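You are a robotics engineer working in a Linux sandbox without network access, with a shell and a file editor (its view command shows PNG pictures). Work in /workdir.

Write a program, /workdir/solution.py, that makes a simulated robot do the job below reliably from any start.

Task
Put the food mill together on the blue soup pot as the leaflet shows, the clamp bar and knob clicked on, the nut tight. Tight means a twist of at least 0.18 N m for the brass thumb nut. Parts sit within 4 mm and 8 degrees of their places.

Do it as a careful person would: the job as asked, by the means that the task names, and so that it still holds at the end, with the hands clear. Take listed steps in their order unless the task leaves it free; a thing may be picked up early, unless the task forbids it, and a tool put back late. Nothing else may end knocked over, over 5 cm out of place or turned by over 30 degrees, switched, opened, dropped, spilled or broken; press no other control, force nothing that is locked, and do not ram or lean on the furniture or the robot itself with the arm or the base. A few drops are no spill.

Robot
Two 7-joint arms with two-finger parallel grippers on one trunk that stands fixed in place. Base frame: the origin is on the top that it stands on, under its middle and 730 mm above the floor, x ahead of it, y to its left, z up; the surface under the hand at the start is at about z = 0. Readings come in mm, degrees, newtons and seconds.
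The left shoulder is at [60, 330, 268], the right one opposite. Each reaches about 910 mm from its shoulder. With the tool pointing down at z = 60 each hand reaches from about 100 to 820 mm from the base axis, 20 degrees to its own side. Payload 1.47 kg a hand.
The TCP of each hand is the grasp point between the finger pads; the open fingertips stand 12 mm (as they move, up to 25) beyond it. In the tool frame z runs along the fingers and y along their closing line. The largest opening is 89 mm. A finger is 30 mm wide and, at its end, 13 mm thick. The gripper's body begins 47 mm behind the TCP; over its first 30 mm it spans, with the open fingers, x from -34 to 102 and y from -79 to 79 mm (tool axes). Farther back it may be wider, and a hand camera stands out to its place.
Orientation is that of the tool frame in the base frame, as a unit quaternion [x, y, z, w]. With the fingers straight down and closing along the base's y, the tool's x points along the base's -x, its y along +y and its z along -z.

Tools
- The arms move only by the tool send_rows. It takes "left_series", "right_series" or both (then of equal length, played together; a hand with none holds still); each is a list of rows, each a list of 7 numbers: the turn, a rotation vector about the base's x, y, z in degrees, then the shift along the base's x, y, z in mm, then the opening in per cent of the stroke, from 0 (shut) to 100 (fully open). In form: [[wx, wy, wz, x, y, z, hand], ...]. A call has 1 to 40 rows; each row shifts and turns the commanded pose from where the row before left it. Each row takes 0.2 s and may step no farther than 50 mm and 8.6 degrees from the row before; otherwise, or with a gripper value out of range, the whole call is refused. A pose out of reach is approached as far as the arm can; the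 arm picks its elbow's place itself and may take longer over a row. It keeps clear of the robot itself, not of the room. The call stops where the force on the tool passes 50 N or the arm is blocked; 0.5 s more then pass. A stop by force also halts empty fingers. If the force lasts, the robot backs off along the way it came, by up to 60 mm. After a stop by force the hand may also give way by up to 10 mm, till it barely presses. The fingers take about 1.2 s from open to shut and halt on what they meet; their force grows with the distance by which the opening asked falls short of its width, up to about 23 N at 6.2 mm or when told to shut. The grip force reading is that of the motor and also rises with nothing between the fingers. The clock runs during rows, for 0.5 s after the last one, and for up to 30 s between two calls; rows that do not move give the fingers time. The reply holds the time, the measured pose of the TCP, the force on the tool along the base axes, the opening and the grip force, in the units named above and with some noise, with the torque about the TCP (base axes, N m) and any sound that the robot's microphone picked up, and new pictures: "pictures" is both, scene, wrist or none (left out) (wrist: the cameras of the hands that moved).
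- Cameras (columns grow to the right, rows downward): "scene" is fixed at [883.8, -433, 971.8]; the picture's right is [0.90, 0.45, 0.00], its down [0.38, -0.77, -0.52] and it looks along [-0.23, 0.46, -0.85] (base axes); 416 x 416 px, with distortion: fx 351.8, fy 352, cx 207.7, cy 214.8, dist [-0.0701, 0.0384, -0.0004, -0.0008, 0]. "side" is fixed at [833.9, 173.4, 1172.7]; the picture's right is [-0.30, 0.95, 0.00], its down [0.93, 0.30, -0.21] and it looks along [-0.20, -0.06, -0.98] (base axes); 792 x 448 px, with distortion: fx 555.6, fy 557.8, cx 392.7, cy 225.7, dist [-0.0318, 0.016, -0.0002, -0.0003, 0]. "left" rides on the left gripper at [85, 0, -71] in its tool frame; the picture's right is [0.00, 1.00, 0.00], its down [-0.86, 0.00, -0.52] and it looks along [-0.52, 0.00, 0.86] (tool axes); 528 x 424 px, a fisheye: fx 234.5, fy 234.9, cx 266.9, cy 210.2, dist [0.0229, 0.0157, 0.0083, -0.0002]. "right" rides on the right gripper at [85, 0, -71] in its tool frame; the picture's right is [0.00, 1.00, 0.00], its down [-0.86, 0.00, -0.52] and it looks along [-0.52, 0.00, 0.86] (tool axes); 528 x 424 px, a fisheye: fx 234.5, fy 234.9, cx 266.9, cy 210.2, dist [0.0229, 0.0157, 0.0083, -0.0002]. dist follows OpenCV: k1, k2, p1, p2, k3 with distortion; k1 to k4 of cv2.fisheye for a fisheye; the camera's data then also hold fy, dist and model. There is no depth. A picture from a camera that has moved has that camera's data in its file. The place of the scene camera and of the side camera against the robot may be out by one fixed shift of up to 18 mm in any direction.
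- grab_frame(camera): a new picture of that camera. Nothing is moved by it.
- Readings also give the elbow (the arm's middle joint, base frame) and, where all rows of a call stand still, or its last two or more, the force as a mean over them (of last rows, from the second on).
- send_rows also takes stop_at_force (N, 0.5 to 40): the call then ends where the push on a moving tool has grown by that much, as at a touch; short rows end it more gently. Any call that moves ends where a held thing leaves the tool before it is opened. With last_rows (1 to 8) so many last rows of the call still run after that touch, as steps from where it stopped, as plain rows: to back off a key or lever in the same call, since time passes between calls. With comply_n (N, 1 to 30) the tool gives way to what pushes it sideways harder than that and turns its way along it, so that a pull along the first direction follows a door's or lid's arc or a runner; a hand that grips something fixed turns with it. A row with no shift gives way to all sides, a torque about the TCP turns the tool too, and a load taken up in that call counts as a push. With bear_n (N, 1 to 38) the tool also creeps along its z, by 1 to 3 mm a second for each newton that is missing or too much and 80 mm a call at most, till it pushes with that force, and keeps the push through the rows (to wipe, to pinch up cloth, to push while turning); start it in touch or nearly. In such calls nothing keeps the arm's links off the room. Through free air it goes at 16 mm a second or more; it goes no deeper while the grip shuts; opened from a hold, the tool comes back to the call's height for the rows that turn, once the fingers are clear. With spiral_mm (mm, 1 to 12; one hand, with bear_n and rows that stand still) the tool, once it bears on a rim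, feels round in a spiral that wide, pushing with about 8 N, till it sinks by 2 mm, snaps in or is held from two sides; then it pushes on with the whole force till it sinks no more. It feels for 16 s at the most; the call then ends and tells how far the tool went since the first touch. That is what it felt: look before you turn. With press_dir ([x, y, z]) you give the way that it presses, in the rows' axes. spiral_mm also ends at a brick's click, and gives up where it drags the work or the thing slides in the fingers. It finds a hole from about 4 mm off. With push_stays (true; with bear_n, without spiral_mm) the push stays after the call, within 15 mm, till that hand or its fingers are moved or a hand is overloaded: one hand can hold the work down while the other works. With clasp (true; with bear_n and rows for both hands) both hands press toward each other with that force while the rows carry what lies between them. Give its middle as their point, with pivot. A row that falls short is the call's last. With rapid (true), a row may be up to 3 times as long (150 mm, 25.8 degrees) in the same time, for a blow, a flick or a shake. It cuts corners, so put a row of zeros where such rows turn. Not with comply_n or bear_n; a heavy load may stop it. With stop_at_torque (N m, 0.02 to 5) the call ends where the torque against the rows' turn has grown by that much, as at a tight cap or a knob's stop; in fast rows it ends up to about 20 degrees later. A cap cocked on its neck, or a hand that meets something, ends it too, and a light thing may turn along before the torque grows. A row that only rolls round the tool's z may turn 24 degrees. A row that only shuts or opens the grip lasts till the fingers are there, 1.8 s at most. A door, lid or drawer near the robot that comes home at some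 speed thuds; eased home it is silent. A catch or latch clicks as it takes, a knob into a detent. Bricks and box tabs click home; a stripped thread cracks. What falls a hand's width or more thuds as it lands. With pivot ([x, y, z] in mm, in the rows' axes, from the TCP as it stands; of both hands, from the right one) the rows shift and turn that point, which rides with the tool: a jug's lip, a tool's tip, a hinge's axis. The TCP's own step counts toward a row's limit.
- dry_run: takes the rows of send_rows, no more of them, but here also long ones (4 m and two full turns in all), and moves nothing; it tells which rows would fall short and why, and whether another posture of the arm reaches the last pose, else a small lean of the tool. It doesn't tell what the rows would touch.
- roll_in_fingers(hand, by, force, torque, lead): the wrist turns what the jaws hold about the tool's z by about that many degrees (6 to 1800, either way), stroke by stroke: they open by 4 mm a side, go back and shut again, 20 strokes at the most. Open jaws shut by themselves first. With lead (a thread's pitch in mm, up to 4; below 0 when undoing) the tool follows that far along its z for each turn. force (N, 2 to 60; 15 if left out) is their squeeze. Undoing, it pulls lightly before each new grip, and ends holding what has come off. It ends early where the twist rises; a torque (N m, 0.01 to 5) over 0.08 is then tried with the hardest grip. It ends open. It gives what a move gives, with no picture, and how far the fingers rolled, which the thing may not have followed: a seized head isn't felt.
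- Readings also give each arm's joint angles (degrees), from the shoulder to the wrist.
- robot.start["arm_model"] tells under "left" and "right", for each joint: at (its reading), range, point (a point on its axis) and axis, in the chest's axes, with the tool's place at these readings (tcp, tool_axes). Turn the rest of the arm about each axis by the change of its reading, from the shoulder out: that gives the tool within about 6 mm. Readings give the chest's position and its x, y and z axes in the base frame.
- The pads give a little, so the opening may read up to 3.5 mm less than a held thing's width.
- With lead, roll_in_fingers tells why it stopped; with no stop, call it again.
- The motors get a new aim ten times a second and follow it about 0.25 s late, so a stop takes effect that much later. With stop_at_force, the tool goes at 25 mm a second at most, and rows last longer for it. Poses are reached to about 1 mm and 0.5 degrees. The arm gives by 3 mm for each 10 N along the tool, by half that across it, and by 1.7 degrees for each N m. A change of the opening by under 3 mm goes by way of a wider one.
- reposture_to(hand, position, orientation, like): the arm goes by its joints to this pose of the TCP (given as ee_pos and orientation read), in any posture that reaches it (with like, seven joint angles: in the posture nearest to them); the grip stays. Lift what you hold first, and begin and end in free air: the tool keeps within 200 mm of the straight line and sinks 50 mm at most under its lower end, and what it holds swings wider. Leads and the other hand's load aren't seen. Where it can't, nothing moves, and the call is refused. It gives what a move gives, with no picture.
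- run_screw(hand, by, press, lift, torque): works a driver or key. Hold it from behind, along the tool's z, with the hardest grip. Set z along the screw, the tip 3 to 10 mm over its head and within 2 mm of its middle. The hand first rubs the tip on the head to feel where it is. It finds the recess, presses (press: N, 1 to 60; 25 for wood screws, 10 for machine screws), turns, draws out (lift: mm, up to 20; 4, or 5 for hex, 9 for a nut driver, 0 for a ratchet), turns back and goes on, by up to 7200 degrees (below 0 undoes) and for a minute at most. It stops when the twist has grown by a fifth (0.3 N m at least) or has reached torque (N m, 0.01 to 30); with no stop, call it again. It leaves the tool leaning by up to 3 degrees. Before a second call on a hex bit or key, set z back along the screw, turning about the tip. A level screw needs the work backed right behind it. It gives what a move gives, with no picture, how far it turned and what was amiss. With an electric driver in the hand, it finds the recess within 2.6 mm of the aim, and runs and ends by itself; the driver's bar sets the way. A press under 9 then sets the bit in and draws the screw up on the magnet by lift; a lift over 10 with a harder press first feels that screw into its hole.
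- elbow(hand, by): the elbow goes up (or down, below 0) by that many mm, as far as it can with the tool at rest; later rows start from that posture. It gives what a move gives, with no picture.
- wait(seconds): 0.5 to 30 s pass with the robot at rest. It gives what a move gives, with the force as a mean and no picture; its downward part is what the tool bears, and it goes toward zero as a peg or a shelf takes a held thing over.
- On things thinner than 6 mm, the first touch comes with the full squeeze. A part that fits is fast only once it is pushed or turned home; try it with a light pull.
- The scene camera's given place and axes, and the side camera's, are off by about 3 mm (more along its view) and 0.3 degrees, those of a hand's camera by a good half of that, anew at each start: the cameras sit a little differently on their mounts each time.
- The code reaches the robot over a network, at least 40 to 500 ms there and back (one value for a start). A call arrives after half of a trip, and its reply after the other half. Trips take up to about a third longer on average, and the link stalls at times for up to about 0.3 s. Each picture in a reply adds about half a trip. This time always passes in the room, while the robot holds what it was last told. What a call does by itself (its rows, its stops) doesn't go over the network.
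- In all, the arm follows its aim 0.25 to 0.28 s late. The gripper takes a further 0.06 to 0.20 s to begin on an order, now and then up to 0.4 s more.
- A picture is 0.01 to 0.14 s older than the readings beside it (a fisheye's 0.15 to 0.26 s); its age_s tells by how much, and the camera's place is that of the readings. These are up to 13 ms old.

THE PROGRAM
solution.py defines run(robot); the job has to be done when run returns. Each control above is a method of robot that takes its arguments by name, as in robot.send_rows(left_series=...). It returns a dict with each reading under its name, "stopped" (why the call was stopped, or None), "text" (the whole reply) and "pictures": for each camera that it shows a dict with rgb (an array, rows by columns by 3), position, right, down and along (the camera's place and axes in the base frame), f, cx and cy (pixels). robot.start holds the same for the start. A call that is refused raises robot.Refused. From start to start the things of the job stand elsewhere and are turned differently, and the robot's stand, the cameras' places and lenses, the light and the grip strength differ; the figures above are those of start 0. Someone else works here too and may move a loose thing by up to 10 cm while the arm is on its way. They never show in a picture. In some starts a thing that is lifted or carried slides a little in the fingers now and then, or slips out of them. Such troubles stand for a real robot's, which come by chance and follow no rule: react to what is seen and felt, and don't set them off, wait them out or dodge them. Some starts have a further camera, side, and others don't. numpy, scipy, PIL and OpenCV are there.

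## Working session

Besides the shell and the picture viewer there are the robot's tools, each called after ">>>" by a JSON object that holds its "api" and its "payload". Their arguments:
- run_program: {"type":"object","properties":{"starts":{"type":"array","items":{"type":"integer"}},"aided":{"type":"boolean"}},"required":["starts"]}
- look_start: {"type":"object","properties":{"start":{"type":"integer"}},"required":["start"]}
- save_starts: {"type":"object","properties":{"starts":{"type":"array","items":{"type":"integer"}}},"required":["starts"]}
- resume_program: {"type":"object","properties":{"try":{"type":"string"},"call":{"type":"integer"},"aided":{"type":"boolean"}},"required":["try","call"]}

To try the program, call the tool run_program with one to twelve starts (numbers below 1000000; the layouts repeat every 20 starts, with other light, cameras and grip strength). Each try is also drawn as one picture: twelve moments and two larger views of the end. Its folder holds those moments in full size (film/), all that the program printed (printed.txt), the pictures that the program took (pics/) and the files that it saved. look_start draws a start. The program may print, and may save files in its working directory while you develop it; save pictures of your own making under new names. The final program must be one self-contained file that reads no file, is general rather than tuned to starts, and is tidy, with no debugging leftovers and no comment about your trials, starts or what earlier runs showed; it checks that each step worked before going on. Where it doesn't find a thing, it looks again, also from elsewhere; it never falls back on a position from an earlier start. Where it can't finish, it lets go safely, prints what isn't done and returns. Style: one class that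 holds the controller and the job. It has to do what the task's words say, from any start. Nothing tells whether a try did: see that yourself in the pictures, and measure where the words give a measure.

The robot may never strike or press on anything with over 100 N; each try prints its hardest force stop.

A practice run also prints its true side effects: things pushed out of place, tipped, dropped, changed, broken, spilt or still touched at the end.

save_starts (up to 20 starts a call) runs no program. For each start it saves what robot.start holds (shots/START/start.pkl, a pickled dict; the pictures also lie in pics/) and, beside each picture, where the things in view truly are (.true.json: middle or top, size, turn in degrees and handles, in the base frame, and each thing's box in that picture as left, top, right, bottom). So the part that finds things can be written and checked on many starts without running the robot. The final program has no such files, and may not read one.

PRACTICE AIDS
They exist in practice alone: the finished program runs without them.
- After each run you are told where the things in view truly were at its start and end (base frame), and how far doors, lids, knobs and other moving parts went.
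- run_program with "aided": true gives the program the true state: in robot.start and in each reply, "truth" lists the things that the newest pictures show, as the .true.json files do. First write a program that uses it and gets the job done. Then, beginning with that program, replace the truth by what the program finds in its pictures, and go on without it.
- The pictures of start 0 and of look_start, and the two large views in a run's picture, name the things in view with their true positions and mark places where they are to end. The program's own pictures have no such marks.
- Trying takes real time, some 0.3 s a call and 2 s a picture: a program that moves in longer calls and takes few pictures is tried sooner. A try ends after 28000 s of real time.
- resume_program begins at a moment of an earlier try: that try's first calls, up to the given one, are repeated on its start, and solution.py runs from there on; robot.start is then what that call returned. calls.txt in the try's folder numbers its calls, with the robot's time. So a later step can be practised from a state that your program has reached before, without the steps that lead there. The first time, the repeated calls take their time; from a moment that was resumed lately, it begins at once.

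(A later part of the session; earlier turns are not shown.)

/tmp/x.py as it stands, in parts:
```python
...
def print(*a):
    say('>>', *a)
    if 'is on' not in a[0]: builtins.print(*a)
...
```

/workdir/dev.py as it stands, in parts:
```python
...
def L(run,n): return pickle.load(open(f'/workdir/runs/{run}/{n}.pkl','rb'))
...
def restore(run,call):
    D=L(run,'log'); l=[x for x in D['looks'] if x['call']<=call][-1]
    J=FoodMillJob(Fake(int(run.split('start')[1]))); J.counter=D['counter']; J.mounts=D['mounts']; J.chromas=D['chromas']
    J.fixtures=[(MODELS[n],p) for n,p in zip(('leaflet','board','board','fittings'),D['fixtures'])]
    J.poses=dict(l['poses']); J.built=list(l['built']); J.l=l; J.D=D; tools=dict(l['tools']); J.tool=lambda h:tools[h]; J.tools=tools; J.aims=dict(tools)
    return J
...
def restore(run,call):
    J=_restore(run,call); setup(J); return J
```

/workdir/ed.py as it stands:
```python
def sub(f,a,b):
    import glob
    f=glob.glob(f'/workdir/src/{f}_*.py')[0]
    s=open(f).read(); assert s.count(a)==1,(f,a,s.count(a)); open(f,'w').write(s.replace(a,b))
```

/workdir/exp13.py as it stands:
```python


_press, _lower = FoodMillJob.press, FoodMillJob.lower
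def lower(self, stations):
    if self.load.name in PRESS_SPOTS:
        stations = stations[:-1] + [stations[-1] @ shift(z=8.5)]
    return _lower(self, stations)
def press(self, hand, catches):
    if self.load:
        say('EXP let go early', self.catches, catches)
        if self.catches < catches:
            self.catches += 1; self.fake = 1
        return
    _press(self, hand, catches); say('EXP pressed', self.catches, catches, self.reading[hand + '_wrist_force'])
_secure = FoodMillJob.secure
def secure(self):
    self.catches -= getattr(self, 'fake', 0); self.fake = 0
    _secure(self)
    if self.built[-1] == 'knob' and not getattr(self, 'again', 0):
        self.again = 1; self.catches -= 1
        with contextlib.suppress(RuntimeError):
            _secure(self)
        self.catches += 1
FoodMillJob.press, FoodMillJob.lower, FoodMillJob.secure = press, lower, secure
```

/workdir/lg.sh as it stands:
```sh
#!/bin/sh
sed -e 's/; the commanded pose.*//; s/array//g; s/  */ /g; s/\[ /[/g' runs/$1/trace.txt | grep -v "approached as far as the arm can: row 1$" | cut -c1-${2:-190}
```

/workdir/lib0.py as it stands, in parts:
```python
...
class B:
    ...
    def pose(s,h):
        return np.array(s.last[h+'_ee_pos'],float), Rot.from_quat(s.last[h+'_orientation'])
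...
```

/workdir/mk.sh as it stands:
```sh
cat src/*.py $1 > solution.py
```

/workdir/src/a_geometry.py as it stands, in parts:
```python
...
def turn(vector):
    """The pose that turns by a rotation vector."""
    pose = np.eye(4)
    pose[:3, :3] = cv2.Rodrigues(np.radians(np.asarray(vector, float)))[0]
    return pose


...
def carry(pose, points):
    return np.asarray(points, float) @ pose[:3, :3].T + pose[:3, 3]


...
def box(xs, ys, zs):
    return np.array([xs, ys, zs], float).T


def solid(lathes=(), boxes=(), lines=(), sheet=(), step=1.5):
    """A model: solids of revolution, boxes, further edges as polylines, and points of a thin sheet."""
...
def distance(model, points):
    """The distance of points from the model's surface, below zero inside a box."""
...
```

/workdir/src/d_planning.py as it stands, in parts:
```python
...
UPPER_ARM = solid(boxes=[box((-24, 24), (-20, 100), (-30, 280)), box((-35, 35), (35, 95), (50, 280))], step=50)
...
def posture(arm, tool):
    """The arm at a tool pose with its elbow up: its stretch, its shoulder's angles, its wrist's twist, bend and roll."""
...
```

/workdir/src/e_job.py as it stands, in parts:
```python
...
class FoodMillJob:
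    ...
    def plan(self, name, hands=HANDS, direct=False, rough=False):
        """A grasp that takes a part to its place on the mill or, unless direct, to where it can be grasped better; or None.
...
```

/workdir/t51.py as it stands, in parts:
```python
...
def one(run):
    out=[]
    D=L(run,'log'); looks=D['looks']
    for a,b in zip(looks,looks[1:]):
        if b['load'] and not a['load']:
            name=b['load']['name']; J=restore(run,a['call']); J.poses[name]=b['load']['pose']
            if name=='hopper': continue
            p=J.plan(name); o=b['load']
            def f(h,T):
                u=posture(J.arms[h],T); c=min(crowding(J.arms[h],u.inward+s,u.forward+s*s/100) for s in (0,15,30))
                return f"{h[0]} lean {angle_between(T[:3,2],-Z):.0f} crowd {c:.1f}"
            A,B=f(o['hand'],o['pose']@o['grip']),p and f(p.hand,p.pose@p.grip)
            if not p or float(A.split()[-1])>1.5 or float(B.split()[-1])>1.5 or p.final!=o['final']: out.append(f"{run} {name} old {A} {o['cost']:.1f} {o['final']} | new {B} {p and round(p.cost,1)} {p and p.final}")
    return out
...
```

```bash
cd /workdir; for r in 022_start7 023_start11 022_start2 023_start15; do ./lg.sh $r 200 | grep -E "APPROACH (crank|nut)|leant"; done; cat > t52.py <<'EOF'
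from dev import *
for run,name in (('022_start7','crank'),('023_start11','crank')):
    D=L(run,'log'); looks=D['looks']
    for a,b in zip(looks,looks[1:]):
        if b['load'] and not a['load'] and b['load']['name']==name:
            J=restore(run,a['call']); J.poses[name]=b['load']['pose']; o=b['load']; arm=J.arms[o['hand']]
            p=J.plan(name)
            for T in (o['pose']@o['grip'],p.pose@p.grip):
                u=posture(arm,T); print(run,T[:3,3],T[:3,2],u.inward,u.forward,u.stretch)
                for s in (0,15,30):
                    ridge = carry(turn(Y * -(u.forward+s*s/100)) @ turn(Z * arm.side * (u.inward+s)), arm.ridge - arm.shoulder) * (1, -arm.side, 1)
                    d=distance(UPPER_ARM, ridge); print('  ',s,round(d.min()), ridge[d.argmin()])
            print(p.grip, p.width)
EOF
python t52.py
```

```text
449s #243 APPROACH crank left final=True cost 21.7 w7.6 gap 23.6 grip [60.9 4. 32.1] pitch 32 goalyaw -60 j [10 41 -30 90 12 44 22]
520s #282 APPROACH nut right final=True cost 8.6 w26.6 gap 42.6 grip [-0. -0. 27.9] pitch 0 goalyaw 165 j [36 43 -20 81 16 58 -7]
509s #223 APPROACH crank left final=True cost 22.7 w7.6 gap 23.6 grip [61.6 0.6 32.6] pitch 20 goalyaw -106 j [13 35 -22 96 6 47 29]
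596s #264 APPROACH nut right final=True cost 9.0 w26.6 gap 42.6 grip [-3.5 3.5 26.4] pitch 0 goalyaw -135 j [16 44 -25 81 20 59 -25]
721s #320 APPROACH nut right final=True cost 15.6 w26.6 gap 42.6 grip [-1.9 -1.1 30.2] pitch 32 goalyaw 75 j [23 32 -13 117 100 53 -141]
362s #185 APPROACH crank left final=True cost 12.6 w7.6 gap 23.6 grip [62. 0. 28.9] pitch 0 goalyaw 106 j [34 52 -7 64 6 64 40]
386s #197 APPROACH crank left final=True cost 12.7 w7.6 gap 23.6 grip [62. 0. 28.9] pitch 0 goalyaw 106 j [28 49 2 61 -2 70 -3]
453s #233 APPROACH nut None
529s #266 APPROACH nut right final=True cost 10.3 w26.6 gap 42.6 grip [0. -0. 27.9] pitch 0 goalyaw 135 j [-6 50 -15 68 12 63 -117]
538s #269 ! the right upper arm leant on something, up to 5 N
540s #270 ! the right upper arm leant on something, up to 8 N
541s #271 ! the right upper arm leant on something, up to 10 N
542s #272 ! the right upper arm leant on something, up to 9 N
384s #186 APPROACH crank left final=True cost 9.4 w22 gap 38 grip [-0. 0. 26.6] pitch 0 goalyaw 61 j [27 31 1 99 -7 48 46]
455s #222 APPROACH nut right final=True cost 13.3 w26.6 gap 42.6 grip [-1.4 -0.4 28.5] pitch 10 goalyaw 165 j [35 35 -20 98 11 39 14]
022_start7 [693.3 530.5  44.1] [ 0.14  0.37 -0.92] -13.452582925098968 42.81580471391172 538.4808424518941
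   0 14 [ 37.57 100.59  31.28]
   15 17 [52.19 69.56 48.82]
   30 21 [55.72 48.7  66.85]
022_start7 [686.03 523.08  42.54] [ 0.42  0.59 -0.69] -12.541837053745356 38.699178992361254 496.186414717202
   0 17 [40.97 99.8  29.5 ]
   15 22 [56.39 68.41 45.66]
   30 26 [60.89 47.31 63.24]
[[ 0.14 -0.97  0.21 58.68]
 [-0.54 -0.26 -0.8  12.4 ]
 [ 0.83  0.   -0.56 30.69]
 [ 0.    0.    0.    1.  ]] 7.6
023_start11 [678.9 415.2  43.1] [-0.09  0.25 -0.96] -3.148256045962943 45.711229727251606 566.8918091827111
   0 24 [59.43 64.33 57.21]
   15 31 [65.9  37.84 69.4 ]
   30 32 [65.53 24.83 88.1 ]
023_start11 [678.58 415.48  41.85] [-0.09  0.25 -0.96] -3.0661004062288377 46.05661229688738 567.9985693681175
   0 24 [59.15 64.21 57.63]
   15 31 [65.52 37.7  69.84]
   30 32 [65.02 24.67 88.52]
[[ 0.47 -0.87  0.17 61.64]
 [-0.81 -0.5  -0.3   0.63]
 [ 0.34  0.   -0.94 32.61]
 [ 0.    0.    0.    1.  ]] 7.6
```

```bash
cd /workdir; cat > e20.py <<'EOF'
from ed import sub
sub('d','''UPPER_ARM = solid(boxes=[box((-24, 24), (-20, 100), (-30, 280)), box((-35, 35), (35, 95), (50, 280))], step=50)
PADDING = 44
''','''UPPER_ARM, PADDING = solid(boxes=[box((-14, 14), (5, 70), (-10, 280))], step=50), 62
''')
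sub('d','''    return lean / 25 + crowded + sum''','''    return lean / 25 + min(crowded, 10 + crowded / 5) + sum''')
EOF
python e20.py; sed -i "s/^runs=.*/runs='022_start2 031_start24 022_start7 023_start11 024_start12 023_start15'.split()/; s/Pool(4)/Pool(2)/; s/if name=='hopper'/if name not in ('bar','crank','nut')/" t51.py; time python t51.py; cat debug.py exp13.py > /tmp/x.py; sh mk.sh /tmp/x.py
```

```text
022_start2 nut old r lean 0 crowd 9.7 10.3 True | new r lean 10 crowd 0.0 13.0 True
031_start24 bar old l lean 3 crowd 24.6 13.0 True | new l lean 3 crowd 23.1 20.8 True
031_start24 crank old l lean 8 crowd 5.6 11.1 True | new r lean 8 crowd 0.0 14.2 True
022_start7 crank old l lean 23 crowd 34.3 21.7 True | new l lean 18 crowd 29.0 35.8 True
023_start11 crank old l lean 15 crowd 8.5 22.7 True | new l lean 16 crowd 9.2 28.5 True
024_start12 bar old l lean 1 crowd 19.5 10.3 True | new l lean 0 crowd 18.9 19.7 True
023_start15 nut old r lean 10 crowd 6.9 13.3 True | new l lean 20 crowd 1.1 15.1 True
real	0m36.620s
user	1m2.057s
sys	0m1.751s
```

```bash
cd /workdir; python - <<'EOF'
from ed import sub
sub('d','min(crowded, 10 + crowded / 5)','min(crowded, 18 + crowded / 20)')
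EOF
time python t51.py; cat debug.py exp13.py > /tmp/x.py; sh mk.sh /tmp/x.py
```

```text
022_start2 nut old r lean 0 crowd 9.7 10.3 True | new r lean 10 crowd 0.0 13.0 True
031_start24 bar old l lean 3 crowd 24.6 13.0 True | new l lean 19 crowd 0.8 21.4 True
031_start24 crank old l lean 8 crowd 5.6 11.1 True | new r lean 8 crowd 0.0 14.2 True
022_start7 crank old l lean 23 crowd 34.3 21.7 True | new l lean 6 crowd 54.0 37.5 True
023_start11 crank old l lean 15 crowd 8.5 22.7 True | new l lean 16 crowd 9.2 28.5 True
024_start12 bar old l lean 1 crowd 19.5 10.3 True | new l lean 20 crowd 0.5 20.2 True
023_start15 nut old r lean 10 crowd 6.9 13.3 True | new l lean 20 crowd 1.1 15.1 True
real	0m37.484s
user	1m4.711s
sys	0m1.550s
```

```bash
cd /workdir; python - <<'EOF'
from ed import sub
sub('d','min(crowded, 18 + crowded / 20)','min(crowded, 10 + crowded / 3)')
EOF
time python t51.py; cat debug.py exp13.py > /tmp/x.py; sh mk.sh /tmp/x.py
```

```text
022_start2 nut old r lean 0 crowd 9.7 10.3 True | new r lean 10 crowd 0.0 13.0 True
031_start24 bar old l lean 3 crowd 24.6 13.0 True | new l lean 19 crowd 0.8 21.4 True
031_start24 crank old l lean 8 crowd 5.6 11.1 True | new r lean 8 crowd 0.0 14.2 True
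022_start7 crank old l lean 23 crowd 34.3 21.7 True | new l lean 35 crowd 23.3 40.1 True
023_start11 crank old l lean 15 crowd 8.5 22.7 True | new l lean 16 crowd 9.2 28.5 True
024_start12 bar old l lean 1 crowd 19.5 10.3 True | new l lean 20 crowd 0.5 20.2 True
023_start15 nut old r lean 10 crowd 6.9 13.3 True | new l lean 20 crowd 1.1 15.1 True
real	0m35.655s
user	1m2.059s
sys	0m1.512s
```

>>> {"api": "run_program", "payload": {"starts": [44,27], "aided": true}}

```text
start 44: the program ran to its end; ended at 1516 s after 684 calls; force stops 0; side effects: none; picture: runs/033_start44/film.png
truly, at the start (base frame, mm): enamel soup pot middle [515.0, -76.0, 45.0], turned -61.0 degrees; mill hopper middle [485.0, -373.0, 44.0], turned -95.0 degrees; sieve disc middle [433.0, 126.0, 22.0], turned 2.0 degrees; mill paddle middle [584.0, 222.0, 65.0], turned 2.0 degrees; coil spring middle [669.0, -162.0, 15.0], turned 29.0 degrees; crank arm middle [649.0, 79.0, 21.0], turned -96.0 degrees; clamp bar middle [694.0, 244.0, 20.0], turned -80.0 degrees; brass thumb nut middle [694.0, -108.0, 8.0], turned -127.0 degrees; crank knob middle [718.0, -289.0, 19.0], turned 114.0 degrees; beech board middle [531.0, -367.0, 5.0], turned 85.0 degrees; beech board middle [535.0, 257.0, 15.0], turned 89.0 degrees; leaflet middle [205.0, 33.0, 133.0], turned 104.0 degrees
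truly, at the end (base frame, mm): enamel soup pot middle [515.0, -76.0, 45.0], turned -61.0 degrees; mill hopper middle [475.0, -85.0, 105.0], turned -166.0 degrees; sieve disc middle [514.0, -76.0, 87.0], turned -3.0 degrees; mill paddle middle [514.0, -76.0, 133.0], turned 102.0 degrees; coil spring middle [514.0, -76.0, 124.0], turned 21.0 degrees; crank arm middle [505.0, -47.0, 180.0], turned 108.0 degrees; clamp bar middle [514.0, -76.0, 147.0], turned 13.0 degrees; brass thumb nut middle [514.0, -76.0, 187.0], turned 105.0 degrees; crank knob middle [495.0, -17.0, 189.0], turned 128.0 degrees; beech board middle [531.0, -367.0, 5.0], turned 85.0 degrees; beech board middle [535.0, 257.0, 15.0], turned 89.0 degrees
The nut is tight.
The food mill is put together.

start 27: the program ran to its end; ended at 1332 s after 610 calls; force stops 0; side effects: none; picture: runs/033_start27/film.png
truly, at the start (base frame, mm): enamel soup pot middle [447.0, 128.0, 45.0], turned -82.0 degrees; mill hopper middle [473.0, -234.0, 44.0], turned 176.0 degrees; sieve disc middle [564.0, 421.0, 22.0], turned -85.0 degrees; mill paddle middle [415.0, 518.0, 65.0], turned -2.0 degrees; coil spring middle [499.0, -13.0, 15.0], turned 10.0 degrees; crank arm middle [706.0, 505.0, 21.0], turned 120.0 degrees; clamp bar middle [621.0, 106.0, 16.0], turned 119.0 degrees; brass thumb nut middle [660.0, -98.0, 17.0], turned -142.0 degrees; crank knob middle [365.0, -92.0, 19.0], turned -143.0 degrees; leaflet middle [205.0, 54.0, 133.0], turned 96.0 degrees; beech board middle [551.0, -200.0, 5.0], turned 88.0 degrees; beech board middle [549.0, 419.0, 15.0], turned 88.0 degrees
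truly, at the end (base frame, mm): enamel soup pot middle [448.0, 128.0, 45.0], turned -82.0 degrees; mill hopper middle [482.0, 149.0, 105.0], turned 29.0 degrees; sieve disc middle [446.0, 130.0, 87.0], turned -87.0 degrees; mill paddle middle [445.0, 130.0, 133.0], turned -64.0 degrees; coil spring middle [444.0, 130.0, 124.0], turned -2.0 degrees; crank arm middle [462.0, 104.0, 180.0], turned -58.0 degrees; clamp bar middle [446.0, 129.0, 147.0], turned -151.0 degrees; brass thumb nut middle [445.0, 130.0, 187.0], turned 101.0 degrees; crank knob middle [479.0, 77.0, 189.0], turned -134.0 degrees; beech board middle [551.0, -200.0, 5.0], turned 88.0 degrees; beech board middle [549.0, 419.0, 15.0], turned 88.0 degrees
The nut is tight.
The food mill is put together.
```

```bash
cd /workdir; for r in 033_start44 033_start27; do ./lg.sh $r 190 | sed -n '/spring is on/,$p' | grep -v "track\|steer\|blade\|NUT before\|720 None"; done
```

```text
360s #176 >> The spring is on.
378s #185 search bar 0.78 [693.9 245.4 3.1] y100.4 t3.0 [err [-0.1 0.6 -1.8] y-80 t3]
378s #185 APPROACH bar left final=True cost 14.1 w26.6 gap 42.6 grip [2.3 0. 33.2] pitch 10 goalyaw -165 j [25 36 -21 95 18 44 -85]
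401s #199 grip True moved(tool) [-0.1 -0.6 1.2] [0.1 -0. -0.1] [0.82, 0.82, 0.8, 0.82] gap 26.2 [err [-0.1 -0.2 -1.4] y-80 t3]
401s #199 pick_up True gap 26.2
418s #208 grip True moved(tool) [-0.5 0.2 1.8] [-0.6 0.1 0. ] [0.82, 0.82, 0.82, 0.81] gap 26.2 [err [0.4 -0. -1.8] y15 t0]
418s #208 measure paddle True [0.12, 0.13, 0.21] [516.1 -75.4 75.8] y104.4 t0.2 [err [-0.1 0.7 0.2] y104 t0]
434s #218 lower True [516.4 -76.4 134.7] y-165.2 t0.1 aim [516.3 -75.1 139. ] y-165.3 t0.0
434s #218 EXP let go early 0 1
443s #224 SITS bar True [0.72, 0.72] [516.1 -75.9 131.2] y-165.7 t0.9 off [0.3 -0.5 0.7] [err [0.1 -0.7 -1.7] y14 t0]
480s #246 measure bar True [0.68] [516.1 -75.3 131.9] y-165.8 t0.0 [err [0.1 -0.3 -0.9] y14 t0]
493s #252 ! heard: snap
493s #252 guarded False left [-0.8 0.1 5.1] F [-0.3, -0.7, -0.3] None
493s #252 EXP pressed 1 1 [-0.3, -0.7, -0.3]
495s #253 >> The bar is on.
508s #261 MOVED crank [649.0, 79.0, 21.0] [618.0, 40.0, 15.0] 0
509s #262 search crank 0.24 [649.2 112.9 13.6] y-94.7 t8.5 [err [29.2 40.9 9.1] y-105 t0]
509s #262 APPROACH crank None
536s #274 survey (0,)
536s #274 search knob 0.50 [717.7 -289.1 -2.1] y-0.0 t0.0 [err [-0.3 -0.1 -2.1] y114 t0]
536s #274 search nut 0.62 [693.2 -108.3 -1.4] y0.0 t0.0 [err [-0.8 -0.3 -1.6] y-127 t0]
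536s #274 search crank 0.51 [626.9 69.2 4.2] y-105.7 t14.5 [err [-2.7 0. 1.6] y-105 t0]
582s #290 search crank 0.48 [625.6 69.4 -2.9] y-103.3 t0.0 [err [0.7 -0.1 -3. ] y-105 t0]
582s #290 search crank 0.48 76 [628.4 68.3 -0.3] y-106.5 t15.9 [err [-2.1 0. -1.7] y-105 t0]
582s #290 search crank 0.48 92 [628.4 68.3 -0.3] y-106.5 t15.9 [err [-2.1 0. -1.7] y-105 t0]
582s #290 search crank 0.48 144 [628.4 68.3 -0.3] y-106.5 t15.9 [err [-2.1 0. -1.7] y-105 t0]
620s #295 search crank 0.46 [626.1 68.9 -1.9] y-104.6 t0.0 [err [0.5 -0.4 -2.1] y-105 t0]
620s #295 APPROACH crank right final=True cost 10.7 w22 gap 38 grip [-0. 0. 26.6] pitch 0 goalyaw 104 j [27 42 15 85 -27 46 -20]
636s #303 grip True moved(tool) [-0.2 -0.2 1.4] [0.4 0.1 0.6] [0.44, 0.45, 0.42, 0.44] gap 21.8 [err [-0.3 -0.8 -1.5] y-105 t0]
636s #303 pick_up True gap 21.8
652s #310 grip True moved(tool) [0. -0.1 0.2] [0.1 -0.6 -0. ] [0.55, 0.36, 0.5, 0.55] gap 21.8 [err [-0.1 0.5 -1.7] y105 t0]
652s #310 measure paddle True [0.04, 0.01, 0.03] [516.5 -75.3 75. ] y104.3 t0.5 [err [-0.1 -0.2 -0.7] y104 t0]
663s #316 guarded False left [0. 0.6 3.6] F [-0.5, 0.1, 0.6] part [515.7 -74.6 163.6] y104.3 t0.6
663s #316 lower True [515.7 -74.6 163.6] y104.3 t0.6 aim [515.6 -75.2 164. ] y104.3 t0.5
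672s #322 SITS crank True [0.59, 0.59] [516. -75.3 164. ] y103.9 t3.7 off [0.4 -0.1 -0. ] [err [0.4 -0.1 -1.1] y104 t4]
672s #322 >> The crank is on.
684s #327 search nut 0.68 [694.4 -107.5 -1.7] y0.0 t0.0 [err [0.4 0.5 -1.9] y-127 t0]
684s #327 APPROACH nut right final=True cost 8.2 w26.6 gap 42.6 grip [-0. 0. 26.4] pitch 0 goalyaw 120 j [23 47 -6 67 5 66 96]
700s #335 grip True moved(tool) [-0.3 -0.4 1.4] [0.5 0.2 0. ] [0.69, 0.7, 0.66, 0.6] gap 28.0 [err [-0.2 1.2 -1.8] y-127 t0]
700s #335 pick_up True gap 28.0
710s #340 grip True moved(tool) [-0.1 -0.1 0.1] [0.1 -0.1 0. ] [0.72, 0.72, 0.69, 0.63] gap 27.7 [err [-0.1 0.7 -1.7] y-139 t0]
710s #340 measure paddle True [0.03, 0.13, 0.01] [516.5 -75.4 75.1] y104.1 t0.9 [err [-0.4 -0.7 -0.6] y104 t0]
716s #344 guarded False left [0.1 -0.3 7.3] F [-0.6, -0.3, 0.3] part [515. -76.3 188.3] y119.8 t1.1
719s #346 guarded False left [-0.3 -0.4 3. ] F [0.9, 0.5, 0.2] part [514.3 -75.4 184. ] y120.3 t1.0
719s #346 lower True [514.3 -75.4 184. ] y120.3 t1.0 aim [514.8 -76. 185. ] y120.0 t0.9
728s #352 SITS nut True [0.61, 0.61] [515.3 -76.1 185.2] y120.2 t1.2 off [0.3 0.3 0.2] [err [0.1 -0. -0. ] y-138 t0]
728s #352 >> The nut is on.
759s #368 HOLD True left 6.0 gap 7.9 [20. 10. -0. 134. 109. 58. 35.]
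776s #379 measure nut True [0.62] [515.1 -75.9 184.9] y120.4 t0.8 [err [-0.1 0.2 -0.3] y-138 t0]
853s #396 measure nut True [0.63] [516. -76. 183.2] y120.3 t0.8 [err [-0.1 0. -1. ] y-133 t0]
929s #413 measure nut True [0.63] [513.7 -75.1 181.1] y120.4 t0.9 [err [0.6 -0.1 -1.1] y-127 t0]
1005s #430 measure nut True [0.66] [512.5 -74.5 179.1] y120.4 t0.8 [err [0.4 0.6 -1.1] y-123 t0]
1030s #435 ! stopped: it turns too hard, or the strokes slip, at about 0.32 N m
1032s #437 turn_nut 720 0 holder F [0.2, -0.2, 1.0]
1043s #445 measure nut True [0.65] [511.9 -73.9 179. ] y120.1 t1.0 [err [-0.2 0.1 -0.2] y111 t1]
1070s #452 turn_nut 720 52.0 holder F [0.2, 0.3, 1.0]
1084s #461 measure nut True [0.64] [511.3 -74. 178.3] y119.9 t0.9 [err [0.1 0. -0.9] y98 t1]
1084s #461 measure crank True [0.52, 0.47, 0.52] [511.3 -74.2 164.1] y100.4 t0.3 [err [-0.2 0.7 -1.1] y101 t1]
1084s #461 NUT done True p95 c-p+6 n-p+3 nz187.0 cz180.0 ct1 pt1 h-166.0
1089s #463 >> The nut is tight.
1109s #473 search knob 0.72 [717.1 -288.6 -1.6] y0.0 t0.0 [err [-0.9 0.4 -1.6] y114 t0]
1109s #473 APPROACH knob right final=True cost 4.0 w25.6 gap 41.6 grip [-0. 0. 29.5] pitch 0 goalyaw -105 j [0 47 5 74 -4 60 -29]
1123s #480 grip True moved(tool) [-0.1 -0.5 0.6] [0.1 0.6 -0.4] [0.59, 0.6, 0.51, 0.5] gap 25.8 [err [0.3 -0.3 -1.2] y114 t0]
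1123s #480 pick_up True gap 25.8
1134s #486 grip True moved(tool) [-0.3 -0.1 -2.1] [0.1 -0.2 -0.1] [0.64, 0.14, 0.63, 0.63] gap 25.8 [err [-0.8 -0.8 -1.2] y119 t1]
1134s #486 measure crank True [0.44, 0.44, 0.2] [511.8 -75.4 163.7] y102.2 t0.1 [err [-0.6 -0.8 -1.4] y102 t0]
1141s #490 lower True [499.3 -14.9 174.1] y-105.0 t0.1 aim [498.7 -14.8 177.8] y-105.0 t0.1
1141s #490 EXP let go early 1 2
1151s #496 SITS knob True [0.75, 0.74] [498.1 -15.1 169.6] y-105.0 t0.5 off [-0.9 -0.3 0.3] [err [-1. -0.2 -1.4] y121 t0]
1174s #509 measure knob True [0.73] [498.9 -15.2 171.1] y-105.0 t0.1 [err [-0.1 -0.2 0.1] y121 t0]
1184s #513 ! heard: snap
1184s #513 guarded False left [0.2 -1. 2.6] F [-0.3, 0.1, 0.3] None
1184s #513 EXP pressed 2 2 [-0.3, 0.1, 0.3]
1209s #527 measure knob True [0.74] [499.3 -15.5 170.3] y-105.1 t0.0 [err [0.3 -0.6 0.3] y121 t0]
1219s #531 guarded False left [-1. 0.3 3.1] F [1.2, -0.1, 1.5] None
1221s #532 guarded False left [1. 0.7 14.1] F [-0.1, -0.5, -0.1] None
1224s #533 guarded False left [0.4 0.3 21. ] F [0.3, -0.1, 0.6] None
1227s #534 guarded False left [1.8 0.9 28. ] F [-1.0, 0.0, 1.1] None
1227s #534 EXP pressed 1 2 [-1.0, 0.0, 1.1]
1253s #548 measure bar True [0.64] [511.7 -76. 131.6] y-166.4 t0.1 [err [-0.3 -0. -0.2] y14 t0]
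1265s #554 guarded False left [-1.2 0.1 4.9] F [0.0, -0.3, 1.2] None
1267s #555 guarded False left [0.4 -0.1 14. ] F [-0.2, -0.1, 0.1] None
1269s #556 guarded False left [0.7 0.4 20.8] F [-0.2, 0.6, -0.4] None
1272s #557 guarded False left [0.2 0.1 28. ] F [-1.5, -0.4, 1.5] None
1272s #557 EXP pressed 1 2 [-1.5, -0.4, 1.5]
1294s #570 measure bar True [0.63] [513.2 -75.1 130.7] y-166.3 t0.1 [err [-0.8 -0.1 -1.1] y14 t0]
1307s #576 guarded False left [0.2 0.7 5.5] F [-1.2, -0.3, 0.7] None
1308s #577 guarded False left [0.1 0.1 14. ] F [0.0, -0.8, 1.4] None
1310s #578 guarded False left [0. -0.4 21. ] F [-0.5, 0.1, -0.3] None
1313s #579 guarded False left [-0.8 -0.4 28.1] F [-0.6, -0.4, 1.2] None
1313s #579 EXP pressed 1 2 [-0.6, -0.4, 1.2]
1335s #592 measure knob True [0.75] [502.8 -14.4 169.9] y-105.0 t0.1 [err [-0.2 -0.4 -0.1] y119 t0]
1345s #596 guarded False left [-0.2 0.3 3.9] F [-0.1, 0.9, 1.7] None
1347s #597 guarded False left [0.4 0.7 13.6] F [-1.3, -0.3, 1.2] None
1350s #598 guarded False left [-0.5 0.1 21.1] F [-0.1, 0.4, 2.0] None
1353s #599 guarded False left [2.7 1. 28. ] F [0.1, 1.0, 1.7] None
1353s #599 EXP pressed 1 2 [0.1, 1.0, 1.7]
1379s #613 measure bar True [0.65] [514. -74.8 130.8] y-166.4 t0.1 [err [-0. 0.2 -1. ] y14 t0]
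1392s #619 guarded False left [0.8 0.4 5.7] F [-0.2, -1.5, 0.6] None
1393s #620 guarded False left [0. 0. 14.] F [-0.8, -0.1, 0.5] None
1396s #621 guarded False left [0.5 0.2 21. ] F [0.1, -1.0, 1.0] None
1398s #622 guarded False left [0.3 -0.4 28. ] F [-0.4, -0.5, 1.5] None
1398s #622 EXP pressed 1 2 [-0.4, -0.5, 1.5]
1420s #635 measure bar True [0.66] [514.5 -74.6 130.6] y-166.4 t0.1 [err [-0.5 -0.6 -1.2] y14 t0]
1433s #641 guarded False left [-0.2 0.1 5.9] F [-1.1, -0.2, 0.5] None
1435s #642 guarded False left [-0.1 -0.1 14. ] F [-1.1, -0.3, 1.2] None
1438s #643 guarded False left [0.8 -0.7 21. ] F [-0.5, -0.1, 0.2] None
1440s #644 guarded False left [-0.1 0.1 28. ] F [-0.6, -0.5, 1.7] None
1440s #644 EXP pressed 1 2 [-0.6, -0.5, 1.7]
1442s #645 >> The knob is on.
1463s #657 measure bar True [0.67] [515.9 -73.9 130.9] y-166.2 t0.1 [err [-0.1 0.1 -1. ] y14 t0]
1463s #657 measure crank True [0.55, 0.53, 0.54] [515.1 -74.3 165.3] y99.5 t0.2 [err [0.1 -0.4 0. ] y99 t0]
1463s #657 measure knob True [0.74] [505.4 -13.5 170. ] y99.5 t0.1 [err [0.4 -0.5 -0.1] y119 t0]
1463s #657 INSPECT [-1.9 -1.7 -0. ] 8.0 true [-1. -2.] nut [0. -2.] [-166.0, 93.0, 99.0]
1508s #681 measure bar True [0.66] [514.2 -76. 130.8] y-166.4 t0.0 [err [0.2 0. -1. ] y13 t0]
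1508s #681 measure crank True [0.54, 0.44, 0.54] [514.2 -75.9 165.3] y107.7 t0.2 [err [-0. 0. 0.1] y108 t0]
1508s #681 measure knob True [0.72] [495.1 -17.6 170.3] y107.7 t0.1 [err [0.1 -0.6 0.3] y128 t0]
1508s #681 INSPECT [-0.1 0.4 -0. ] -1.0 true [1. 0.] nut [1. 0.] [-166.0, 102.0, 108.0]
1508s #681 NUT end p102 c-p+6 n-p+3 nz187.0 cz180.0 ct0 pt0 h-166.0
1508s #681 >> The food mill is put together.
1516s #684 END ['pot', 'hopper', 'disc', 'paddle', 'spring', 'bar', 'crank', 'nut', 'knob'] cpu 278 elbow-wall 175 j1 -17.9 steps 55
315s #139 >> The spring is on.
326s #145 search bar 0.79 [620.2 106.5 -1.7] y119.2 t0.0 [err [-0.8 0.5 -2.6] y119 t0]
326s #145 APPROACH bar left final=True cost 6.3 w26.6 gap 42.6 grip [-0. 0. 33.4] pitch 0 goalyaw -150 j [30 35 -10 93 7 53 -44]
340s #152 grip True moved(tool) [-0.6 -1. 1.3] [0.4 -0.2 -0. ] [0.8, 0.63, 0.8, 0.79] gap 26.5 [err [-0.3 0.5 -1.6] y119 t0]
340s #152 pick_up True gap 26.5
353s #158 grip True moved(tool) [0. 0.2 0.1] [-0.7 1.2 0.1] [0.77, 0.75, 0.76, 0.75] gap 26.5 [err [-0.2 -0.6 -2.2] y-150 t0]
353s #158 measure paddle True [0.15, 0.14, 0.13] [448.3 126.5 76.1] y-59.7 t0.1 [err [0.4 -0.5 0.5] y-60 t0]
368s #168 lower True [447.1 127.6 135.6] y-150.0 t0.2 aim [447.4 126.8 138.9] y-150.0 t0.0
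368s #168 EXP let go early 0 1
377s #174 SITS bar True [0.72, 0.71] [447.5 126.9 130.9] y-149.9 t0.2 off [-1.1 0.2 0.4] [err [0.6 -0.1 -2. ] y-150 t0]
401s #188 measure bar True [0.7] [447.7 127. 132. ] y-149.9 t0.2 [err [0.7 0. -0.9] y-150 t0]
410s #192 ! heard: snap
410s #192 guarded False left [-0.1 0.1 4.9] F [-0.6, -0.3, 0.4] None
410s #192 EXP pressed 1 1 [-0.6, -0.3, 0.4]
412s #193 >> The bar is on.
435s #205 search crank 0.57 [718.2 478.9 2.1] y119.6 t11.1 [err [0.4 -0.4 -0.5] y120 t12]
435s #205 APPROACH crank left final=True cost 38.4 w7.6 gap 23.6 grip [60.9 4. 32.1] pitch 32 goalyaw -60 j [22 39 -41 104 27 30 12]
452s #211 guarded False left [-0.4 -0.9 1.3] F [1.2, 0.3, 0.5] None
457s #215 grip True moved(tool) [-1.5 0.2 1.2] [0.7 -4.3 0.1] [0.57, 0.57, 0.48, 0.34] gap 7.6 [err [-0.1 -1. -2.4] y119 t12]
457s #215 pick_up True gap 7.6
475s #224 grip True moved(tool) [1.2 0. 0.3] [-0.5 2.3 -0.1] [0.5, 0.48, 0.51, 0.48] gap 7.6 [err [0.2 0.4 -2. ] y-60 t3]
475s #224 measure paddle True [0.15, 0.14, 0.16] [447.9 126.4 76.5] y-59.8 t0.1 [err [0. -0.7 0.9] y-60 t0]
485s #230 guarded False left [0.7 -0.1 2.8] F [-0.6, -0.5, -0.3] part [448.7 126.4 163.1] y-59.8 t0.4
485s #230 lower True [448.7 126.4 163.1] y-59.8 t0.4 aim [448. 126.3 164. ] y-59.8 t0.1
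494s #236 SITS crank True [0.56, 0.56] [448.6 126.3 164.8] y-59.7 t2.7 off [0.6 0.3 0.8] [err [0.3 -0.5 0.2] y-60 t4]
494s #236 >> The crank is on.
519s #250 search nut 0.72 [659.8 -98.3 8.1] y-0.0 t0.0 [err [-0.2 -0.3 -1.1] y-142 t0]
519s #250 APPROACH nut right final=True cost 7.7 w26.6 gap 42.6 grip [0. -0. 26.4] pitch 0 goalyaw 120 j [33 43 -16 80 12 59 -74]
533s #257 grip True moved(tool) [-0.3 -0.3 0.5] [-0.1 -0.4 0.2] [0.72, 0.72, 0.7, 0.71] gap 28.0 [err [-0.4 -0.1 -1.7] y-142 t0]
533s #257 pick_up True gap 28.0
543s #263 grip True moved(tool) [-0.2 -0. 0.2] [-0.1 -0.1 0.1] [0.75, 0.75, 0.72, 0.73] gap 28.0 [err [0.1 -0.4 -1.6] y-144 t1]
543s #263 measure paddle True [0.0, 0.12, 0.18] [448.3 127.1 76. ] y-60.1 t0.1 [err [0.3 0.2 0.4] y-60 t0]
550s #267 guarded False left [-0.3 -0.2 3.2] F [0.1, 0.2, 0.5] part [448.3 127.1 184.2] y119.9 t0.5
550s #267 lower True [448.3 127.1 184.2] y119.9 t0.5 aim [448.3 127.3 185. ] y120.0 t0.1
559s #273 SITS nut True [0.68, 0.68] [448.6 127.3 184.8] y119.9 t1.6 off [-0.1 -0.3 -0.2] [err [0.4 -0.6 -0.4] y-144 t0]
559s #273 >> The nut is on.
575s #281 HOLD True right 6.0 gap 8.3 [30. 37. -15. 95. 78. 95. 46.]
591s #291 measure nut True [0.62] [448.4 128. 185.2] y120.1 t0.8 [err [0.3 -0. 0. ] y-144 t0]
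665s #308 measure nut True [0.62] [448.6 127.8 183.6] y120.2 t1.0 [err [-0.5 -0.3 -0.6] y-141 t0]
740s #325 measure nut True [0.62] [448.7 128.3 181.1] y120.2 t1.1 [err [-0.4 0.3 -1.1] y-134 t0]
816s #342 measure nut True [0.6] [448.8 126.9 179.2] y120.3 t1.3 [err [-0.4 -0.2 -1. ] y-131 t0]
852s #349 turn_nut 720 180.0 holder F [-0.2, 0.3, -0.1]
865s #358 measure nut True [0.63] [452.2 127.2 178.8] y119.5 t0.9 [err [0.1 0.1 -0.4] y97 t0]
887s #365 turn_nut 720 10.0 holder F [0.1, -0.1, -0.3]
900s #374 measure nut True [0.63] [451.3 128.7 178.9] y119.3 t0.8 [err [0.2 0.6 -0.3] y97 t0]
900s #374 measure crank True [0.54, 0.41, 0.54] [451.1 128.7 164.5] y-61.8 t0.0 [err [-0.6 1. -0.6] y-62 t0]
900s #374 NUT done True p-69 c-p+7 n-p+166 nz187.0 cz180.0 ct0 pt0 h29.0
906s #376 >> The nut is tight.
923s #386 search knob 0.76 [364.2 -91.7 -1. ] y0.0 t0.0 [err [-0.8 0.3 -1. ] y-143 t0]
923s #386 APPROACH knob left final=True cost 4.0 w25.6 gap 41.6 grip [0. -0. 29.5] pitch 0 goalyaw -15 j [31 22 24 115 -13 45 36]
937s #393 grip True moved(tool) [-0.2 0.3 0.8] [-0.2 0. 0.1] [0.66, 0.66, 0.64, 0.65] gap 26.5 [err [-0.8 0.3 -1. ] y-142 t0]
937s #393 pick_up True gap 26.5
946s #398 grip True moved(tool) [0.5 0.1 -0.1] [0.1 0.5 0.1] [0.62, 0.29, 0.61, 0.6] gap 26.5 [err [-0.8 0.1 -0.6] y-137 t0]
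946s #398 measure crank True [0.52, 0.33, 0.39] [450.9 128.2 164.1] y-61.7 t0.1 [err [-0.8 0.5 -1. ] y-62 t0]
953s #402 lower True [480.3 73.3 174.2] y-15.0 t0.3 aim [480.3 73.6 177.8] y-15.0 t0.1
953s #402 EXP let go early 1 2
962s #408 SITS knob True [0.7, 0.7] [480.2 73. 170.5] y-15.0 t0.3 off [-0.2 -0.5 1.2] [err [0.1 -0.1 -0.6] y-137 t0]
986s #422 measure knob True [0.74] [480.3 74. 171.5] y-14.9 t0.0 [err [0.3 1. 0.4] y-137 t0]
998s #427 ! heard: snap
998s #427 guarded False left [1. -1.2 2. ] F [0.1, 0.1, 1.0] None
998s #427 EXP pressed 2 2 [0.1, 0.1, 1.0]
1025s #443 measure knob True [0.74] [480.1 74.2 170.2] y-15.0 t0.0 [err [0.1 0.2 0.1] y-137 t0]
1036s #448 guarded False left [0. -0.1 3.9] F [-0.5, -1.2, 1.3] None
1038s #449 guarded False left [-0.2 -0.5 13.7] F [-0.3, 0.4, 1.4] None
1040s #450 guarded False left [1.1 0.7 20.9] F [0.7, -0.5, 1.8] None
1043s #451 guarded False left [2.5 -0.6 27.6] F [0.4, -0.9, 1.4] None
1043s #451 EXP pressed 1 2 [0.4, -0.9, 1.4]
1069s #466 measure bar True [0.66] [451.3 127.9 131.2] y-150.7 t0.0 [err [0.3 -0.1 -0.6] y-151 t0]
1078s #470 guarded False left [-1.3 0.3 5.2] F [0.4, -0.1, 0.9] None
1080s #471 guarded False left [0.5 -0.2 14. ] F [-0.3, -0.5, 0.9] None
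1082s #472 guarded False left [0. 0.1 21. ] F [-0.4, 1.5, 0.7] None
1084s #473 guarded False left [-0.3 0.4 28. ] F [-0.6, -1.0, 1.0] None
1084s #473 EXP pressed 1 2 [-0.6, -1.0, 1.0]
1109s #488 measure bar True [0.66] [451.4 128. 131.3] y-150.7 t0.1 [err [0.3 -0. -0.5] y-151 t0]
1118s #492 guarded False left [0.5 0.4 5.2] F [-0.8, 0.3, 1.3] None
1120s #493 guarded False left [0. 0. 14.] F [-0.1, 1.2, 0.9] None
1122s #494 guarded False left [0.1 -0.2 21. ] F [0.2, 0.0, 1.0] None
1124s #495 guarded False left [0.2 0. 28. ] F [-0.9, -0.5, 2.6] None
1124s #495 EXP pressed 1 2 [-0.9, -0.5, 2.6]
1151s #511 measure knob True [0.74] [480.1 74.6 170.2] y-14.8 t0.0 [err [0.1 0.6 0.2] y-137 t0]
1162s #516 guarded False left [0.5 0.1 3.6] F [0.9, 0.6, 0.8] None
1164s #517 guarded False left [0.3 -0.3 13.8] F [-0.7, 0.1, 1.2] None
1167s #518 guarded False left [2.2 -0.6 20.6] F [-0.3, 0.9, 1.3] None
1170s #519 guarded False left [1.6 -1.3 28.4] F [0.3, 0.1, 2.0] None
1170s #519 EXP pressed 1 2 [0.3, 0.1, 2.0]
1195s #534 measure bar True [0.67] [451.5 128. 130.8] y-150.6 t0.0 [err [0.5 0. -1. ] y-151 t0]
1204s #538 guarded False left [1.4 -0.7 5.6] F [-1.2, 0.8, 0.9] None
1205s #539 guarded False left [-0.2 -0.1 14.1] F [-0.6, 0.6, 0.9] None
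1207s #540 guarded False left [0.2 -0.1 20.9] F [-0.3, 1.0, 1.1] None
1210s #541 guarded False left [-0.5 0.8 27.9] F [-0.3, 0.5, 0.9] None
1210s #541 EXP pressed 1 2 [-0.3, 0.5, 0.9]
1234s #556 measure bar True [0.67] [451.3 127.9 130.8] y-150.7 t0.1 [err [0.3 -0.1 -1.1] y-151 t0]
1245s #561 guarded False left [0.2 0.2 5.7] F [-0.5, 0.6, 0.6] None
1246s #562 guarded False left [-0.1 -0.1 14. ] F [-0.1, -0.1, 0.4] None
1248s #563 guarded False left [0.1 -0.1 21. ] F [-0.7, -0.5, 1.5] None
1250s #564 guarded False left [0.2 -0.2 28. ] F [-0.4, 0.6, 1.9] None
1250s #564 EXP pressed 1 2 [-0.4, 0.6, 1.9]
1252s #565 >> The knob is on.
1277s #580 measure bar True [0.71] [451.6 127.9 130.7] y-150.7 t0.0 [err [0.6 -0. -1.1] y-151 t0]
1277s #580 measure crank True [0.61, 0.61, 0.61] [450. 128.3 165.1] y-60.9 t0.1 [err [-0.2 0.8 -0.1] y-61 t0]
1277s #580 measure knob True [0.73] [479.9 74.4 169.8] y-60.9 t0.0 [err [-0.1 0.4 -0.2] y-137 t0]
1277s #580 INSPECT [-4.3 0.1 -0. ] 3.6 true [-3. 0.] nut [-2. 0.] [29.0, -67.0, -61.0]
1320s #605 measure bar True [0.72] [446.9 129.3 130.6] y-150.9 t0.0 [err [0.9 0.3 -1.2] y-151 t0]
1320s #605 measure crank True [0.58, 0.58, 0.58] [445.6 129.7 165.3] y-57.7 t0.1 [err [-0.2 0.1 0.1] y-58 t0]
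1320s #605 measure knob True [0.73] [478.6 77.8 170.3] y-57.7 t0.0 [err [-0.4 0.8 0.3] y-134 t0]
1320s #605 INSPECT [0.4 -1.2 -0. ] -0.1 true [2. -2.] nut [3. -2.] [29.0, -64.0, -58.0]
1320s #605 NUT end p-64 c-p+6 n-p+165 nz187.0 cz180.0 ct0 pt0 h29.0
1320s #605 >> The food mill is put together.
1332s #610 END ['pot', 'hopper', 'disc', 'paddle', 'spring', 'bar', 'crank', 'nut', 'knob'] cpu 248 elbow-wall 328 j1 -1.4 steps 30
```

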